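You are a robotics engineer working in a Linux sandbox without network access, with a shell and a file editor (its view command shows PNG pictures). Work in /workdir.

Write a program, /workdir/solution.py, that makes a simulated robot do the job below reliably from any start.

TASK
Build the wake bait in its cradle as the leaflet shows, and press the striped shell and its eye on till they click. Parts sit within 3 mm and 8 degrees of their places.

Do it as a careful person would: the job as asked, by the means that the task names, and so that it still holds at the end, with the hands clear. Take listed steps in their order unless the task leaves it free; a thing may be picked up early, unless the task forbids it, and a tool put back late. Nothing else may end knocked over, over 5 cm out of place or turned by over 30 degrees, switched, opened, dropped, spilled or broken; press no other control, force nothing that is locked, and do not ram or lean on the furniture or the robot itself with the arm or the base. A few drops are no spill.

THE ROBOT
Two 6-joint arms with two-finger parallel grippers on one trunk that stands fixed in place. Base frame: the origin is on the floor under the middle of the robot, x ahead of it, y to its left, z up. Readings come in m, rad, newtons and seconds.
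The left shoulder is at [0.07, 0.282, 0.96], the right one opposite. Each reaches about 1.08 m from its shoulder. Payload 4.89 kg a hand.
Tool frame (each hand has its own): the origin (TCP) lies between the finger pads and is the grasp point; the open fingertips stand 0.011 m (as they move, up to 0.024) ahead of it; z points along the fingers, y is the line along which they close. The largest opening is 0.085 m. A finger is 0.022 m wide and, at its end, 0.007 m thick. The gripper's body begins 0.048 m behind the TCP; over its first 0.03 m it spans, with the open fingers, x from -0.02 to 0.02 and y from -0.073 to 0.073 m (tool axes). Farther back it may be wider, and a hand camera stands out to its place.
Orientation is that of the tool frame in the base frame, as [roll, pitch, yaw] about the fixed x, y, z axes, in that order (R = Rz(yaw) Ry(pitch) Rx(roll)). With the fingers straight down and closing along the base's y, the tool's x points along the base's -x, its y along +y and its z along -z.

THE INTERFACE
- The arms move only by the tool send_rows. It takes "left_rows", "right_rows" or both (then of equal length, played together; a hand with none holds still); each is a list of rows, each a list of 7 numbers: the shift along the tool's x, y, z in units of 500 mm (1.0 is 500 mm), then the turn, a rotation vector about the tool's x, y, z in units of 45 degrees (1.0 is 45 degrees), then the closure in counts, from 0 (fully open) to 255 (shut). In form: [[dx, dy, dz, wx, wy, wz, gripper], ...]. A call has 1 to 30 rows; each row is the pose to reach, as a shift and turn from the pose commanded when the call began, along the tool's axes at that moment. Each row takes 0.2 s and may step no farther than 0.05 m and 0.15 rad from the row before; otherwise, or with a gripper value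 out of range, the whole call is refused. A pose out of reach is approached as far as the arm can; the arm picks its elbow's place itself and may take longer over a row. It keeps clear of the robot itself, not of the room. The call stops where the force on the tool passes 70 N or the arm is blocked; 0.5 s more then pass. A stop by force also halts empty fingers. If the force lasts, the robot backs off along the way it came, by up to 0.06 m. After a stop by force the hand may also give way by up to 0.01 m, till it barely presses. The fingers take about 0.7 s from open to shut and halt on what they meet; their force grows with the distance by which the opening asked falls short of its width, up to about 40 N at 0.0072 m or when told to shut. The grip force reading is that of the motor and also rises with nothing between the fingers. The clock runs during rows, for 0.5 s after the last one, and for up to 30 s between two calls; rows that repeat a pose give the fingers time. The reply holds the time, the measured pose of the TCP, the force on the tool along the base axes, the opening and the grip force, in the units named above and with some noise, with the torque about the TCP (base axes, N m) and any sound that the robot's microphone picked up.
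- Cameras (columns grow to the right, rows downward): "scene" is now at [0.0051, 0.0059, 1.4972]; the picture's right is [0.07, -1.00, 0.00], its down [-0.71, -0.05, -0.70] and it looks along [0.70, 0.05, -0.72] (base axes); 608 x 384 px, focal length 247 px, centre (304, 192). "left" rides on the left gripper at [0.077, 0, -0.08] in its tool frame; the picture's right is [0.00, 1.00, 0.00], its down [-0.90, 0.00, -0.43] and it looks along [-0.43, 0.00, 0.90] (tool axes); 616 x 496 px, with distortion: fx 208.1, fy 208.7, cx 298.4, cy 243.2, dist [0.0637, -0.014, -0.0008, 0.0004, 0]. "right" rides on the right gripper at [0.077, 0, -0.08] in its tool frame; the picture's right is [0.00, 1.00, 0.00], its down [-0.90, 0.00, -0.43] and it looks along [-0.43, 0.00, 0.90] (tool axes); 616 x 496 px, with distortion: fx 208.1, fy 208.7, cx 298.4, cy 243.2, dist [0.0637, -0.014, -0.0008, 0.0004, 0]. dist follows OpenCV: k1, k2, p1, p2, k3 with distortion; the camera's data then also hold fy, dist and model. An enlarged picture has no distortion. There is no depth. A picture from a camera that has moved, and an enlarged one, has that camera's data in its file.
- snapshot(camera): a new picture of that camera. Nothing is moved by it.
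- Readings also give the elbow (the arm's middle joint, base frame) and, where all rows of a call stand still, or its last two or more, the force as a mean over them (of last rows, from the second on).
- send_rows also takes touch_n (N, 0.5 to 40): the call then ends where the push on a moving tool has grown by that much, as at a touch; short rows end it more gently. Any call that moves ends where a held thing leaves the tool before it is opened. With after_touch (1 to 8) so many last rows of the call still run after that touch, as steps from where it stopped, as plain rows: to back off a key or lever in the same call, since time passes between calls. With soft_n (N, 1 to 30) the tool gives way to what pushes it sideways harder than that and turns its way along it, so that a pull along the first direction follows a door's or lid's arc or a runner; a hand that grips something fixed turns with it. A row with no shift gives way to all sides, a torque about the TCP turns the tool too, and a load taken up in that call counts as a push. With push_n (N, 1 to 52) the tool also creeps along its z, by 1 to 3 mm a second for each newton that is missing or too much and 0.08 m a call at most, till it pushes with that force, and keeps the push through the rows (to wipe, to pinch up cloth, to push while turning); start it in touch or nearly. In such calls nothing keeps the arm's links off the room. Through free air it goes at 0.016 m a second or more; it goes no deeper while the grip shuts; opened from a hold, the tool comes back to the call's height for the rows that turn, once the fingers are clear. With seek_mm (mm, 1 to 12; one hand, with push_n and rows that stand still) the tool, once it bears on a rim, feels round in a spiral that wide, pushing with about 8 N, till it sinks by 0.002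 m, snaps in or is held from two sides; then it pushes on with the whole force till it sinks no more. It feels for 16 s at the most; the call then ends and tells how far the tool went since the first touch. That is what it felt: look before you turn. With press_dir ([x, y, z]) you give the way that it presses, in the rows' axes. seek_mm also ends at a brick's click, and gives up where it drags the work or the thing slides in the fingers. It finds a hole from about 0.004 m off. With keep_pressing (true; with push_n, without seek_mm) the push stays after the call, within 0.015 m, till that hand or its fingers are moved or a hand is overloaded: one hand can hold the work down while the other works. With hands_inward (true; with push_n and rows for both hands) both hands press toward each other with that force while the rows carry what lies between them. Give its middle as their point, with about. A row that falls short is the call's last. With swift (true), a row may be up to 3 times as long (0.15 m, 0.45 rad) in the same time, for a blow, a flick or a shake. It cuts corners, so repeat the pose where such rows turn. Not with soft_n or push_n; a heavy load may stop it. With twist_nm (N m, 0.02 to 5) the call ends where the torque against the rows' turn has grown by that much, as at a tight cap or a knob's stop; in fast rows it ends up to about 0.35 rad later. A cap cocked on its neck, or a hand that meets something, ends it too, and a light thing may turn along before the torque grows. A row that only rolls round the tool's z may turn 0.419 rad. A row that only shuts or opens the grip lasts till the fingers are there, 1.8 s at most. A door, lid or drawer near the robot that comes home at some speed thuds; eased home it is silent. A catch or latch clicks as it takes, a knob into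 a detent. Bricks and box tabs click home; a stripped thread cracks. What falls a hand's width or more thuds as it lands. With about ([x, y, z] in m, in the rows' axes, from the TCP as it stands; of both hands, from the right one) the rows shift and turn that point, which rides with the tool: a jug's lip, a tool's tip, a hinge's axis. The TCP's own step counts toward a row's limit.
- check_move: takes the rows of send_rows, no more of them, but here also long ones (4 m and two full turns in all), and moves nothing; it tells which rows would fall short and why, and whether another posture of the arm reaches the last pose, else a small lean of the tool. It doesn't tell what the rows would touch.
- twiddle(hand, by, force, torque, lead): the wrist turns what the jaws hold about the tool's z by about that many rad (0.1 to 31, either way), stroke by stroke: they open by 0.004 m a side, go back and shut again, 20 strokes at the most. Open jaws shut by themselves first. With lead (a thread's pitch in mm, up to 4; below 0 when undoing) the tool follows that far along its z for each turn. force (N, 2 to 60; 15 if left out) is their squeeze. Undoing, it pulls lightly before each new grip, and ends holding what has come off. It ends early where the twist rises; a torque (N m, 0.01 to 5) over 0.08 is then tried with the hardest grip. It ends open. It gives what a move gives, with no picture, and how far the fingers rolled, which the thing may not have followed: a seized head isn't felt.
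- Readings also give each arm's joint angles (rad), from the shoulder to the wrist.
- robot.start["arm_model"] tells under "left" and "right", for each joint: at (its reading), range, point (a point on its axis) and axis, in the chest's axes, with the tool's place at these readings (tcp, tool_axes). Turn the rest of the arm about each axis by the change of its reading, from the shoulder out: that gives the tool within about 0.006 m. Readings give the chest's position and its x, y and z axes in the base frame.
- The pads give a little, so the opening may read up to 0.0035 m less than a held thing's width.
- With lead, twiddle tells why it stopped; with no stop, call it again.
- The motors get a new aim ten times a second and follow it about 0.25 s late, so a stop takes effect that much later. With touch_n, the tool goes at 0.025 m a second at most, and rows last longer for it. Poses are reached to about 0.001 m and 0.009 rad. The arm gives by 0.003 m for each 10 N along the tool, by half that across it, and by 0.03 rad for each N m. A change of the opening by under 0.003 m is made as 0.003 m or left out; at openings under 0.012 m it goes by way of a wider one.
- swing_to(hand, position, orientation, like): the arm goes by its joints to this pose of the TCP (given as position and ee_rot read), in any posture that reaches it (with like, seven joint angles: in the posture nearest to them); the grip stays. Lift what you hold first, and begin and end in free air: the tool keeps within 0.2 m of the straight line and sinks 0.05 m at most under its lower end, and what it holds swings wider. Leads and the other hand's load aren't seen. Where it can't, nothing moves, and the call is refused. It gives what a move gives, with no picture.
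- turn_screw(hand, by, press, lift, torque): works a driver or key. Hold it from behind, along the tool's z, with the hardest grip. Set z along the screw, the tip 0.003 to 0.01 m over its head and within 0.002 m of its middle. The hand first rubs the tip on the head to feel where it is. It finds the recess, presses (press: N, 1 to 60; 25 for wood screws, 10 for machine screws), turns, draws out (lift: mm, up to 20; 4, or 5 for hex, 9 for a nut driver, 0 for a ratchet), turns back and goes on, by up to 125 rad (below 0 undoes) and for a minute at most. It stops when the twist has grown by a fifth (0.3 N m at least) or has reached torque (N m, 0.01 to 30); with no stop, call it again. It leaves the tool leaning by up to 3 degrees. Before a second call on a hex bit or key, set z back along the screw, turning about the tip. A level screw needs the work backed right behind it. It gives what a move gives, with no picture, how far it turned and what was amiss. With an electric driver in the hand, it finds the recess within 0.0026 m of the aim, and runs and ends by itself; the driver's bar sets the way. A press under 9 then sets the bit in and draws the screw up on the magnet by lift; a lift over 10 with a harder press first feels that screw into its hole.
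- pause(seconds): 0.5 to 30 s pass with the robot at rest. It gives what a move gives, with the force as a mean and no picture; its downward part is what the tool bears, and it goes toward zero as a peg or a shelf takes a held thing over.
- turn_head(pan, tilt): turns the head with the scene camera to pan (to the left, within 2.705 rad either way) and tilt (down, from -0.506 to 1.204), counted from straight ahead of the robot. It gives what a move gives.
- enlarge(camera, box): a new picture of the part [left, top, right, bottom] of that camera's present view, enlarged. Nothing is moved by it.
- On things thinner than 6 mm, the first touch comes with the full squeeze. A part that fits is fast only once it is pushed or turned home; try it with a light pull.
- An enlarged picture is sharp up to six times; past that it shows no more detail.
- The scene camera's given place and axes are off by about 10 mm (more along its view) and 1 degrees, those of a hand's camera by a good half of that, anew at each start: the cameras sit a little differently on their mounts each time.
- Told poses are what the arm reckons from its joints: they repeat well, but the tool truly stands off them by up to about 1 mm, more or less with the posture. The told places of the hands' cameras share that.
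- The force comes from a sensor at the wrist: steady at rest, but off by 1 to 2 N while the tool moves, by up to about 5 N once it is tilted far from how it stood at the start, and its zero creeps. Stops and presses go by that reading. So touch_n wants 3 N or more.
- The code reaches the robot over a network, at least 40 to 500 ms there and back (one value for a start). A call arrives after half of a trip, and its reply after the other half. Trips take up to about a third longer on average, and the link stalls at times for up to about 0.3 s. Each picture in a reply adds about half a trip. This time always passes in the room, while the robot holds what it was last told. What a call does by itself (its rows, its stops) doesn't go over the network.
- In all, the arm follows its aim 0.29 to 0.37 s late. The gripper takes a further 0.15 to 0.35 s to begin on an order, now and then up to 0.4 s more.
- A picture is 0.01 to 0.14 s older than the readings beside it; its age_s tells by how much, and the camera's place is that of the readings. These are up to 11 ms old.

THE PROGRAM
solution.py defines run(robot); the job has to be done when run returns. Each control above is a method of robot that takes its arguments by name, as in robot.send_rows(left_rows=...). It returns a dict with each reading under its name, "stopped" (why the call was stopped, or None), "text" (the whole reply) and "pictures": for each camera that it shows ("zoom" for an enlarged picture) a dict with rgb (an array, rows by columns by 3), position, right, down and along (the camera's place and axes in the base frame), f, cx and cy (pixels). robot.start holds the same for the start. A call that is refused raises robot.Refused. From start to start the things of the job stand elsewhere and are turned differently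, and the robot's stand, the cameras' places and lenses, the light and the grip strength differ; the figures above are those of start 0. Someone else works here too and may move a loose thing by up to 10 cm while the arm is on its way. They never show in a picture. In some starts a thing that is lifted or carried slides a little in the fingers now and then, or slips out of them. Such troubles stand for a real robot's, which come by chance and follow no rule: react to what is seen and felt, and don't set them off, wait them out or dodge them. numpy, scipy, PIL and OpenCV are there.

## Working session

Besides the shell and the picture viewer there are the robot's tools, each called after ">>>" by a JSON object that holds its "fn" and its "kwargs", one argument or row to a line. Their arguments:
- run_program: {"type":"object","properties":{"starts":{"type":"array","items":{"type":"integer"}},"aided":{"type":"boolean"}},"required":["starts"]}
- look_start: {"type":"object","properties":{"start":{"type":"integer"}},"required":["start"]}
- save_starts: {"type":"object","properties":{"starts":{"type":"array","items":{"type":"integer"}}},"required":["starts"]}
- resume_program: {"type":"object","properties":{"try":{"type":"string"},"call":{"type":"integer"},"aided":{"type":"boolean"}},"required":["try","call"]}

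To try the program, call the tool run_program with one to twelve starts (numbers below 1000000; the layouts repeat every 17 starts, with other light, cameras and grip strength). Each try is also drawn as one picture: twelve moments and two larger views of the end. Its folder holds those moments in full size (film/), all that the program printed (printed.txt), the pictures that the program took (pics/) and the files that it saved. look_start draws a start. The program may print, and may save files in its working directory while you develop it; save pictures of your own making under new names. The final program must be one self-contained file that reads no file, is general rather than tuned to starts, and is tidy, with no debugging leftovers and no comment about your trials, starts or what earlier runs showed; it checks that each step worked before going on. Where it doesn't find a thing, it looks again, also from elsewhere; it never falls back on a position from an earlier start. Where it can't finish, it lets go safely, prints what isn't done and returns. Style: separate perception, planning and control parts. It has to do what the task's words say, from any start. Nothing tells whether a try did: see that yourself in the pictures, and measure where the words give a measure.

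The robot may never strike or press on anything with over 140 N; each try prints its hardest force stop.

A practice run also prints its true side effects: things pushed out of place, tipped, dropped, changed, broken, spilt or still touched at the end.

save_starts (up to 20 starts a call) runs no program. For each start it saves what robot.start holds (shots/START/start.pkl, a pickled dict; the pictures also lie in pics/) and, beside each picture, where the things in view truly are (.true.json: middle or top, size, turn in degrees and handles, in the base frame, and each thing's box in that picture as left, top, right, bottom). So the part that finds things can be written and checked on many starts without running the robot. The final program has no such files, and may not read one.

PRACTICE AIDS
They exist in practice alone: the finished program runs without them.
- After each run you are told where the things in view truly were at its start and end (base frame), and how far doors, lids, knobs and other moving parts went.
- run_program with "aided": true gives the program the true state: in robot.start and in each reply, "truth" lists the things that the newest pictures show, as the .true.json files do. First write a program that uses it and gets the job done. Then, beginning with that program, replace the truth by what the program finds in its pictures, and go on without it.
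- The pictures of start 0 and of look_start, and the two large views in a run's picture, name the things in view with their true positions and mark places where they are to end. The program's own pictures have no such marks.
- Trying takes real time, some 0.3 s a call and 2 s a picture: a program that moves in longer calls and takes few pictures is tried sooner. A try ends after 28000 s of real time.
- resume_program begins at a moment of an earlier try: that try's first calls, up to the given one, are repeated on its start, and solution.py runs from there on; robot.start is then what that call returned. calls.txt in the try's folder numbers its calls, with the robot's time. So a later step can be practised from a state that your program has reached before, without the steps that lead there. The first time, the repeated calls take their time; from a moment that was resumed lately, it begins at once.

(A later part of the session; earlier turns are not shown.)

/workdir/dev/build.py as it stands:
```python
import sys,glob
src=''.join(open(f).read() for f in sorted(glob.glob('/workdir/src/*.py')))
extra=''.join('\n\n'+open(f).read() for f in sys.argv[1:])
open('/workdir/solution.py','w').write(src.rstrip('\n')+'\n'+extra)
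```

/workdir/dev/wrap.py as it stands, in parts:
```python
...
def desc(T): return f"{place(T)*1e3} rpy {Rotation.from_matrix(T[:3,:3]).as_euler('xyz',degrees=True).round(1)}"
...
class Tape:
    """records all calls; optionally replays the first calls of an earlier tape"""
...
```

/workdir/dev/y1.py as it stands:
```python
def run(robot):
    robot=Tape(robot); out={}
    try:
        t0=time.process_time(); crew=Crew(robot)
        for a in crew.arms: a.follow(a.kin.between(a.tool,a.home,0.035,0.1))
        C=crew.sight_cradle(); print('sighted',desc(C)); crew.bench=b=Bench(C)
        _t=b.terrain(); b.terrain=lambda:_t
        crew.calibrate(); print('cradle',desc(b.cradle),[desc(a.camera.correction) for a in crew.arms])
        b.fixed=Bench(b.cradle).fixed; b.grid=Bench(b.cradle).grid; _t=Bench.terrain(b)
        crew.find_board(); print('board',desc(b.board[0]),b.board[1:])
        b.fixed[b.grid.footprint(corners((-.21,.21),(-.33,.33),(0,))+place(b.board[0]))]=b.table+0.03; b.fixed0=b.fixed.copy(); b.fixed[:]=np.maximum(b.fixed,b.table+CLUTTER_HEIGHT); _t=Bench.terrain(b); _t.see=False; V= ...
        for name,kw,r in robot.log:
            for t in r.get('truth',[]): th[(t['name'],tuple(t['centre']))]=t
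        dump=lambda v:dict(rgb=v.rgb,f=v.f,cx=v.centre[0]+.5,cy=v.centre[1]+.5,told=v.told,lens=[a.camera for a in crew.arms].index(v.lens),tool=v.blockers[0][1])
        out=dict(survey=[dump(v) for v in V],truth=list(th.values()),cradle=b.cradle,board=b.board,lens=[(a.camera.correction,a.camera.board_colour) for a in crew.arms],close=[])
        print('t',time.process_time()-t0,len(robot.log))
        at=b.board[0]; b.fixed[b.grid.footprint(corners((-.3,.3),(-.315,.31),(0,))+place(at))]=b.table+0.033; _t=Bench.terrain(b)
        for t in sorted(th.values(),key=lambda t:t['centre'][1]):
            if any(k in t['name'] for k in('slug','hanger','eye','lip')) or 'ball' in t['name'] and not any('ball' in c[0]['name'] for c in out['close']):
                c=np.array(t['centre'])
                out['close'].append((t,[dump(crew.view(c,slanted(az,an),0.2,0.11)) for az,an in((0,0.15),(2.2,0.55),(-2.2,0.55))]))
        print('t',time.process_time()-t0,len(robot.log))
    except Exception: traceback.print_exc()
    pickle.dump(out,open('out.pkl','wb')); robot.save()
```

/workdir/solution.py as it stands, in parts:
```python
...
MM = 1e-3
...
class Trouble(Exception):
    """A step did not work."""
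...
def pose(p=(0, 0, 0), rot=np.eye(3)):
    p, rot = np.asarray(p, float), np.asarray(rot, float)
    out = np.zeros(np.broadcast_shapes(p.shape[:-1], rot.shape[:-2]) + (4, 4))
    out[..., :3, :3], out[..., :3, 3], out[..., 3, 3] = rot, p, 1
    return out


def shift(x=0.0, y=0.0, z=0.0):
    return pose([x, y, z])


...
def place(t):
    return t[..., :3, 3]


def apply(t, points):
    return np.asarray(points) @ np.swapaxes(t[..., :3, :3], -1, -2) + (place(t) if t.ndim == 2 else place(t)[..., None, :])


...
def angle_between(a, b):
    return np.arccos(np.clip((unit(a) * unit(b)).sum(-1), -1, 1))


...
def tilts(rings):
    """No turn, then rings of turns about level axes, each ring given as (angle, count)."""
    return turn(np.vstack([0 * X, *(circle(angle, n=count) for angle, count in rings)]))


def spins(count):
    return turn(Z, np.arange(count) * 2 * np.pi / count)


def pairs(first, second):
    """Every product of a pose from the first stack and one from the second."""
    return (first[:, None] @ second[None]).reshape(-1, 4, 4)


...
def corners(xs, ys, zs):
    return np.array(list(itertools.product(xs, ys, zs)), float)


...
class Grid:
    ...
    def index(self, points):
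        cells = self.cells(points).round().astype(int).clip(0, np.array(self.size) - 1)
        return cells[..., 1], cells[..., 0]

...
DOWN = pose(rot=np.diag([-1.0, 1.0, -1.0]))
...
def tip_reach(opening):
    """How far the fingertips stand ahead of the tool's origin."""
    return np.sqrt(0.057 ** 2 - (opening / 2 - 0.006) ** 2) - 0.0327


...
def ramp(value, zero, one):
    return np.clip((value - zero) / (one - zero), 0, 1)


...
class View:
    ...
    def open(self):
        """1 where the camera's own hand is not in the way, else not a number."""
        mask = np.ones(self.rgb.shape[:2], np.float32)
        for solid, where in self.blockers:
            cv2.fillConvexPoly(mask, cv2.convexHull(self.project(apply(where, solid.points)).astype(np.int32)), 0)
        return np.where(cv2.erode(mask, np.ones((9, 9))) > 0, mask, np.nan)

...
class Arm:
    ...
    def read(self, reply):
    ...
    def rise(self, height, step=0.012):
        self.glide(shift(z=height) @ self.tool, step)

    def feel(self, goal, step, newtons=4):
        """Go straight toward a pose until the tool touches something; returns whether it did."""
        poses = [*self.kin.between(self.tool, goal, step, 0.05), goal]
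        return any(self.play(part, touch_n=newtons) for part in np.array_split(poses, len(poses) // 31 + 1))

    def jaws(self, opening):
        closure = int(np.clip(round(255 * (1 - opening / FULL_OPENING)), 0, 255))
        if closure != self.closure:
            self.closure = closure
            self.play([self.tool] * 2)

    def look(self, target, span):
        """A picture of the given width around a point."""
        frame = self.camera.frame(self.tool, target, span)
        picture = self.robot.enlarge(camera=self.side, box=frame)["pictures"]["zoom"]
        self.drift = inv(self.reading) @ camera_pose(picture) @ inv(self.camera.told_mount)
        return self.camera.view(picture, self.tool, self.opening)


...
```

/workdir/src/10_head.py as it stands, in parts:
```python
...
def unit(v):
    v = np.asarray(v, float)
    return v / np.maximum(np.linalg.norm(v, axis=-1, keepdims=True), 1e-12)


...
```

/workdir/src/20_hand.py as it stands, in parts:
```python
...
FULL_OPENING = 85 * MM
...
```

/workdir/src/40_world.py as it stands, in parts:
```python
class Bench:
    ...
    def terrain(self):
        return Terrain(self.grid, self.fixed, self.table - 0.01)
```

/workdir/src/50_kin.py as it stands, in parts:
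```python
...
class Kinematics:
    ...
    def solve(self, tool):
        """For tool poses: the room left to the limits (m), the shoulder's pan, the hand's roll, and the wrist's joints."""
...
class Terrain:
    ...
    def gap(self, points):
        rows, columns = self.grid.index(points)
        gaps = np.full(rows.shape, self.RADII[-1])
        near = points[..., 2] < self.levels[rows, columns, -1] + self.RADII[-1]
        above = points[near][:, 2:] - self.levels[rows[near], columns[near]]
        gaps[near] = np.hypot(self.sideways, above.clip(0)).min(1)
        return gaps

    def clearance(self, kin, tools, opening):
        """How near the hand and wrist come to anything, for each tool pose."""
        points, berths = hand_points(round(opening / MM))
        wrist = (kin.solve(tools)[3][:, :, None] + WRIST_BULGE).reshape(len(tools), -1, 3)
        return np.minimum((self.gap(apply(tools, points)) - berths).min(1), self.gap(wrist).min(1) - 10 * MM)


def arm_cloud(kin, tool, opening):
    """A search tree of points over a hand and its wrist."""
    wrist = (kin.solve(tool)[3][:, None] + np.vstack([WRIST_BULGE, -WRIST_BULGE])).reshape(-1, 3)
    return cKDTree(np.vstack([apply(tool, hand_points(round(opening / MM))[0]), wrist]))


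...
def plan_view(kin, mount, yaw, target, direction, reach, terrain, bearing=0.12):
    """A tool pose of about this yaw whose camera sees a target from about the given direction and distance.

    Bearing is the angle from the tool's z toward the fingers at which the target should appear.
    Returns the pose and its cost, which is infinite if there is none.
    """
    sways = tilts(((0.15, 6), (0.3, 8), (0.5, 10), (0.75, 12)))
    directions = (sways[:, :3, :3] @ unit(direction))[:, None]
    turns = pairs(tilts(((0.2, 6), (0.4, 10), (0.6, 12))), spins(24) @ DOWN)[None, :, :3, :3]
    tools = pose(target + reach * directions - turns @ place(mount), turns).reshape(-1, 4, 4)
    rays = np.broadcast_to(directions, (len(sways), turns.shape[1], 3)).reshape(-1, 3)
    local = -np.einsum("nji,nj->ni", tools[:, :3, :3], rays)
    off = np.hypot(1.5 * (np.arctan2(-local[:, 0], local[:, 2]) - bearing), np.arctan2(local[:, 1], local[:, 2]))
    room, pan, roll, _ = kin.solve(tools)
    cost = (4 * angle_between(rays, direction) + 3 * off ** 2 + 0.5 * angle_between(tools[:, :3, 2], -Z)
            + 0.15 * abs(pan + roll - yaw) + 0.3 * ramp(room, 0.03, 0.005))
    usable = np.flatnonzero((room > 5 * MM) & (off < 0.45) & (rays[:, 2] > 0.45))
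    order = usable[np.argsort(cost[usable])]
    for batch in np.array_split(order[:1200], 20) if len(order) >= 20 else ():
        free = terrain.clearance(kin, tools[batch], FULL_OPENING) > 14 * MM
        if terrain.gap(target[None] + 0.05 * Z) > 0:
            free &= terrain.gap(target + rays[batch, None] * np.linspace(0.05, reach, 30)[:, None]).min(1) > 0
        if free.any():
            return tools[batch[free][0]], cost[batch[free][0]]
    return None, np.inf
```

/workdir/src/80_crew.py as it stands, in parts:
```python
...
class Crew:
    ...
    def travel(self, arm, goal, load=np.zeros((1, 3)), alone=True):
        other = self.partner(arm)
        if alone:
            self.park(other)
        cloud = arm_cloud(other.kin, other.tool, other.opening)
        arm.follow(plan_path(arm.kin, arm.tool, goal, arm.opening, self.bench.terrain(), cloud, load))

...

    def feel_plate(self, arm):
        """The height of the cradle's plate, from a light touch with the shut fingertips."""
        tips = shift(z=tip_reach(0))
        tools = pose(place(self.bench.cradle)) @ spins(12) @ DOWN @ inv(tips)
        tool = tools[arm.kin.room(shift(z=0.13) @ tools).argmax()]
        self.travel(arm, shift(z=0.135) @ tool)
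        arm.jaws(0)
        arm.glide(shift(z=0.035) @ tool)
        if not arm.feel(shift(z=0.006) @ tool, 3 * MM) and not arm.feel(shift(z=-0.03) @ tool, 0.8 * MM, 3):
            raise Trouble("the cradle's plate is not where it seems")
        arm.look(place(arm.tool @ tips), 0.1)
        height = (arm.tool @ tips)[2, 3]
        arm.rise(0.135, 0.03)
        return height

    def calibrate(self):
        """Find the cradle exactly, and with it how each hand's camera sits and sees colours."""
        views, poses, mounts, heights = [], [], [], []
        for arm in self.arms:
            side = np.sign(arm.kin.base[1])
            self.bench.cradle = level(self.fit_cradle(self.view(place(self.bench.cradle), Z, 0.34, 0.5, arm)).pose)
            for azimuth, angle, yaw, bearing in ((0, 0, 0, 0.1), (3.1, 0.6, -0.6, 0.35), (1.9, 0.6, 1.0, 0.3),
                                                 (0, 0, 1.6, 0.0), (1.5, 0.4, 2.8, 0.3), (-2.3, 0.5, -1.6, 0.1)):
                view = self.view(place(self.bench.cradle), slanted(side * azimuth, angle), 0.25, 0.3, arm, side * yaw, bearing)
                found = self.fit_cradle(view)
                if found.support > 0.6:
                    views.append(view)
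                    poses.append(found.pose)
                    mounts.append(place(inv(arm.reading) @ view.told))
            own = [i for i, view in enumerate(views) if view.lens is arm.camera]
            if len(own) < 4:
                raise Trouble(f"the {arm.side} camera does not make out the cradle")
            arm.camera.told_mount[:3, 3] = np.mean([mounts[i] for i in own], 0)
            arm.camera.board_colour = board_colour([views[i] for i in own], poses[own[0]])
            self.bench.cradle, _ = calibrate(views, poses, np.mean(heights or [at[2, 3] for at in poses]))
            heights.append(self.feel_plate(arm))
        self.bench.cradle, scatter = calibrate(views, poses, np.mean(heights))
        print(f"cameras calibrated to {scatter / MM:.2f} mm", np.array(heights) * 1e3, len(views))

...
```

>>> {"fn": "run_program", "kwargs": {
  "starts": [8],
  "aided": true
}}

```text
start 8: the program ran to its end; ended at 91 s after 41 calls; force stops 0; side effects: none; picture: runs/022_start8/film.png
truly, at the start (base frame, m): lure cradle middle [0.786, 0.125, 0.764], turned -90.0 degrees; pocketed lure shell middle [0.941, 0.255, 0.758], turned -88.0 degrees; ballast slug middle [0.8, 0.422, 0.745], turned -178.0 degrees; rattle ball middle [0.721, 0.305, 0.767], turned -90.0 degrees; ballast slug middle [1.012, 0.324, 0.758], turned 45.0 degrees; rattle ball middle [0.771, 0.305, 0.767], turned -90.0 degrees; ballast slug middle [0.838, 0.425, 0.745], turned 176.0 degrees; rattle ball middle [0.821, 0.305, 0.767], turned -90.0 degrees; hook hanger middle [0.909, -0.141, 0.758], turned -22.0 degrees; hook hanger middle [0.789, -0.034, 0.761], turned 155.0 degrees; hook hanger middle [0.994, -0.026, 0.758], turned 100.0 degrees; hook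 hanger middle [0.684, -0.068, 0.758], turned 47.0 degrees; diving lip middle [0.78, -0.12, 0.768], turned -90.0 degrees; striped lure shell middle [0.941, 0.015, 0.758], turned -92.0 degrees; lure eye middle [0.785, -0.094, 0.756], turned -143.0 degrees; teal t-shirt middle [0.826, 0.564, 0.779], its own corners (two of the hem, then the upper outer ends) [[0.821, 0.483, 0.746], [0.803, 0.559, 0.745], [0.924, 0.58, 0.745], [0.753, 0.503, 0.747]], the middle of its top edge [0.879, 0.655, 0.746], 17% lying open
truly, at the end (base frame, m): lure cradle middle [0.786, 0.125, 0.764], turned -90.0 degrees; pocketed lure shell middle [0.941, 0.255, 0.758], turned -88.0 degrees; ballast slug middle [0.8, 0.422, 0.745], turned -178.0 degrees; rattle ball middle [0.721, 0.305, 0.767], turned -90.0 degrees; ballast slug middle [1.012, 0.324, 0.758], turned 45.0 degrees; rattle ball middle [0.771, 0.305, 0.767], turned -90.0 degrees; ballast slug middle [0.838, 0.425, 0.745], turned 176.0 degrees; rattle ball middle [0.821, 0.305, 0.767], turned -90.0 degrees; hook hanger middle [0.909, -0.141, 0.758], turned -22.0 degrees; hook hanger middle [0.789, -0.034, 0.761], turned 155.0 degrees; hook hanger middle [0.994, -0.026, 0.758], turned 100.0 degrees; hook hanger middle [0.684, -0.068, 0.758], turned 47.0 degrees; diving lip middle [0.78, -0.12, 0.768], turned -90.0 degrees; striped lure shell middle [0.941, 0.015, 0.758], turned -92.0 degrees; lure eye middle [0.785, -0.094, 0.756], turned -143.0 degrees; wake bait kit board middle [0.846, 0.125, 0.752], turned -90.0 degrees
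sighted [791.52 138.95 750.76] rpy [  0.    0.  -88.4]
Traceback (most recent call last):
  File "solution.py", line 1018, in run
    crew.calibrate(); print('cradle',desc(b.cradle),[desc(a.camera.correction) for a in crew.arms])
    ~~~~~~~~~~~~~~^^
  File "solution.py", line 958, in calibrate
    heights.append(self.feel_plate(arm))
                   ~~~~~~~~~~~~~~~^^^^^
  File "solution.py", line 928, in feel_plate
    self.travel(arm, shift(z=0.135) @ tool)
    ~~~~~~~~~~~^^^^^^^^^^^^^^^^^^^^^^^^^^^^
  File "solution.py", line 884, in travel
    arm.follow(plan_path(arm.kin, arm.tool, goal, arm.opening, self.bench.terrain(), cloud, load))
               ~~~~~~~~~^^^^^^^^^^^^^^^^^^^^^^^^^^^^^^^^^^^^^^^^^^^^^^^^^^^^^^^^^^^^^^^^^^^^^^^^^
  File "solution.py", line 751, in plan_path
    raise Trouble("there is no free way for the hand")
<run_path>.Trouble: there is no free way for the hand
```

```bash
cd /workdir; python3 - <<'EOF'
p='/workdir/src/80_crew.py'; s=open(p).read()
a=s.index('    def feel_plate'); b=s.index('    def calibrate')
s=s[:a]+'''    def feel_plate(self, arm):
        """The height of the cradle's plate, from a light touch with the shut fingertips."""
        tips = corners((-11 * MM, 11 * MM), (-7 * MM, 7 * MM), (tip_reach(0),))
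        spots = self.bench.cradle @ pose(np.outer([0, -0.05, 0.05], X))
        tools = pairs(spots, pairs(tilts(((0.1, 8), (0.2, 8), (0.35, 8))), spins(12) @ DOWN @ shift(z=-tip_reach(0))))
        room = arm.kin.room(shift(z=0.05) @ tools)
        tool = tools[(angle_between(tools[:, :3, 2], -Z) + ramp(room, 0.02, 0.005) - 0.1 * room).argmin()]
        tool = shift(z=self.bench.cradle[2, 3] - apply(tool, tips)[:, 2].min()) @ tool
        arm.jaws(0)
        self.travel(arm, shift(z=0.045) @ tool)
        if not arm.feel(shift(z=0.008) @ tool, 3 * MM) and not arm.feel(shift(z=-0.015) @ tool, 0.8 * MM, 3):
            raise Trouble("the cradle's plate is not where it seems")
        arm.look(place(arm.tool), 0.1)
        height = apply(arm.tool, tips)[:, 2].min()
        arm.rise(0.045)
        return height

'''+s[b:]
open(p,'w').write(s)
open('/workdir/dev/replay.py','w').write('''import sys,os,importlib.util
os.makedirs('/tmp/replay',exist_ok=True); os.chdir('/tmp/replay')
spec=importlib.util.spec_from_file_location('sol','/workdir/solution.py'); sol=importlib.util.module_from_spec(spec); sys.modules['sol']=sol; spec.loader.exec_module(sol)
try: sol.run(sol.Tape(None,f'/workdir/runs/{sys.argv[1]}/tape.pkl'))
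except sol.EndOfTape as e: print('END OF TAPE',e)
''')
EOF
python3 dev/build.py dev/wrap.py dev/y1.py; time python3 dev/replay.py 022_start8
```

```text
sighted [791.52 138.95 750.76] rpy [  0.    0.  -88.4]Traceback (most recent call last):
  File "/workdir/solution.py", line 1020, in run
    crew.calibrate(); print('cradle',desc(b.cradle),[desc(a.camera.correction) for a in crew.arms])
    ~~~~~~~~~~~~~~^^
  File "/workdir/solution.py", line 960, in calibrate
    heights.append(self.feel_plate(arm))
                   ~~~~~~~~~~~~~~~^^^^^
  File "/workdir/solution.py", line 932, in feel_plate
    self.travel(arm, shift(z=0.045) @ tool)
    ~~~~~~~~~~~^^^^^^^^^^^^^^^^^^^^^^^^^^^^
  File "/workdir/solution.py", line 884, in travel
    arm.follow(plan_path(arm.kin, arm.tool, goal, arm.opening, self.bench.terrain(), cloud, load))
    ~~~~~~~~~~^^^^^^^^^^^^^^^^^^^^^^^^^^^^^^^^^^^^^^^^^^^^^^^^^^^^^^^^^^^^^^^^^^^^^^^^^^^^^^^^^^^^
  File "/workdir/solution.py", line 827, in follow
    raise Trouble(f"the {self.side} hand fell short of its way")
sol.Trouble: the left hand fell short of its way

real	0m1.801s
user	0m1.970s
sys	0m0.134s
```

>>> {"fn": "run_program", "kwargs": {
  "starts": [8],
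  "aided": true
}}

```text
start 8: the program ran to its end; ended at 297 s after 144 calls; force stops 0; side effects: none; picture: runs/023_start8/film.png
truly, at the start (base frame, m): lure cradle middle [0.786, 0.125, 0.764], turned -90.0 degrees; pocketed lure shell middle [0.941, 0.255, 0.758], turned -88.0 degrees; ballast slug middle [0.8, 0.422, 0.745], turned -178.0 degrees; rattle ball middle [0.721, 0.305, 0.767], turned -90.0 degrees; ballast slug middle [1.012, 0.324, 0.758], turned 45.0 degrees; rattle ball middle [0.771, 0.305, 0.767], turned -90.0 degrees; ballast slug middle [0.838, 0.425, 0.745], turned 176.0 degrees; rattle ball middle [0.821, 0.305, 0.767], turned -90.0 degrees; hook hanger middle [0.909, -0.141, 0.758], turned -22.0 degrees; hook hanger middle [0.789, -0.034, 0.761], turned 155.0 degrees; hook hanger middle [0.994, -0.026, 0.758], turned 100.0 degrees; hook hanger middle [0.684, -0.068, 0.758], turned 47.0 degrees; diving lip middle [0.78, -0.12, 0.768], turned -90.0 degrees; striped lure shell middle [0.941, 0.015, 0.758], turned -92.0 degrees; lure eye middle [0.785, -0.094, 0.756], turned -143.0 degrees; teal t-shirt middle [0.826, 0.564, 0.779], its own corners (two of the hem, then the upper outer ends) [[0.821, 0.483, 0.746], [0.803, 0.559, 0.745], [0.924, 0.58, 0.745], [0.753, 0.503, 0.747]], the middle of its top edge [0.879, 0.655, 0.746], 17% lying open
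truly, at the end (base frame, m): lure cradle middle [0.786, 0.125, 0.764], turned -90.0 degrees; pocketed lure shell middle [0.941, 0.255, 0.758], turned -88.0 degrees; ballast slug middle [0.8, 0.422, 0.745], turned -178.0 degrees; rattle ball middle [0.721, 0.305, 0.767], turned -90.0 degrees; ballast slug middle [1.012, 0.324, 0.758], turned 45.0 degrees; rattle ball middle [0.771, 0.305, 0.767], turned -90.0 degrees; ballast slug middle [0.838, 0.425, 0.745], turned 176.0 degrees; rattle ball middle [0.821, 0.305, 0.767], turned -90.0 degrees; hook hanger middle [0.909, -0.141, 0.758], turned -22.0 degrees; hook hanger middle [0.789, -0.034, 0.761], turned 155.0 degrees; hook hanger middle [0.684, -0.068, 0.758], turned 47.0 degrees; diving lip middle [0.78, -0.12, 0.768], turned -90.0 degrees; striped lure shell middle [0.941, 0.015, 0.758], turned -92.0 degrees; lure eye middle [0.785, -0.094, 0.756], turned -144.0 degrees; shallow basket middle [0.836, 0.555, 0.78], turned 0.0 degrees; teal t-shirt middle [0.826, 0.564, 0.779], its own corners (two of the hem, then the upper outer ends) [[0.821, 0.483, 0.746], [0.803, 0.559, 0.745], [0.924, 0.58, 0.745], [0.753, 0.503, 0.747]], the middle of its top edge [0.879, 0.655, 0.746], 17% lying open
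sighted [791.52 138.95 750.76] rpy [  0.    0.  -88.4]
cameras calibrated to 0.17 mm [764.74 764.78] 12
cradle [786.46 123.51 764.76] rpy [  0.    0.  -90.2] ['[ -5.12  -0.3  -15.87] rpy [ 1.6 -0.8 -0.4]', '[ 1.63 -5.52 -9.02] rpy [-0.6 -0.3  0.4]']
board [849.46 123.01 748.76] rpy [ 0.  0. 90.] (0.5549999084472657, 0.34199995422363283)
t 4.366988449 82
Traceback (most recent call last):
  File "solution.py", line 1033, in run
    out['close'].append((t,[dump(crew.view(c,slanted(az,an),0.2,0.11)) for az,an in((0,0.15),(2.2,0.55),(-2.2,0.55))]))
                                 ~~~~~~~~~^^^^^^^^^^^^^^^^^^^^^^^^^^^
  File "solution.py", line 900, in view
    raise Trouble("no camera can get a view there")
<run_path>.Trouble: no camera can get a view there
```

```bash
cd /workdir; python3 - <<'EOF'
p='/workdir/src/50_kin.py'; s=open(p).read()
a=s.index('    sways = tilts'); 
s=s[:a]+'''    rays = tilts(((0.15, 6), (0.3, 8), (0.5, 10), (0.75, 12)))[:, :3, :3] @ unit(direction)
    open_to_sight = terrain.gap(target + rays[:, None] * np.linspace(0.05, reach, 30)[:, None]).min(1) > 0
    rays = rays[(rays[:, 2] > 0.45) & (open_to_sight | ~open_to_sight.any())]
    turns = pairs(tilts(((0.2, 6), (0.4, 10), (0.6, 12))), spins(24) @ DOWN)[:, :3, :3]
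    rays, turns = np.repeat(rays, len(turns), 0), np.tile(turns, (len(rays), 1, 1))
    tools = pose(target + reach * rays - turns @ place(mount), turns)
    local = -np.einsum("nji,nj->ni", turns, rays)
    off = np.hypot(1.5 * (np.arctan2(-local[:, 0], local[:, 2]) - bearing), np.arctan2(local[:, 1], local[:, 2]))
    room, pan, roll, _ = kin.solve(tools)
    cost = (4 * angle_between(rays, direction) + 3 * off ** 2 + 0.5 * angle_between(turns[:, :, 2], -Z)
            + 0.15 * abs(pan + roll - yaw) + 0.3 * ramp(room, 0.03, 0.005))
    for batch in cheapest(np.where((room > 5 * MM) & (off < 0.45), cost, np.inf)):
        free = batch[terrain.clearance(kin, tools[batch], FULL_OPENING) > 14 * MM]
        if len(free):
            return tools[free[0]], cost[free[0]]
    return None, np.inf


'''
s=s.replace('''def arm_cloud(''','''def cheapest(costs, size=60):
    """The indices of the finite costs from the least upward, in batches."""
    order = np.argsort(costs)[:np.isfinite(costs).sum()]
    return [order[i:i + size] for i in range(0, len(order), size)]


def arm_cloud(''')
open(p,'w').write(s)
p='/workdir/dev/y1.py'; s=open(p).read()
s=s.replace("                out['close'].append(","                try: out['close'].append(").replace("(-2.2,0.55))]))\n","(-2.2,0.55))]))\n                except Trouble as e: print(t['name'],c,e)\n")
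s=s.replace("print('sighted',desc(C)); ","")
s=s.replace("out=dict(survey","out=dict(tc=[t['centre'] for t in th.values() if 'cradle' in t['name']],survey")
open(p,'w').write(s)
EOF
python3 dev/build.py dev/wrap.py dev/y1.py
```

```text
(no output)
```

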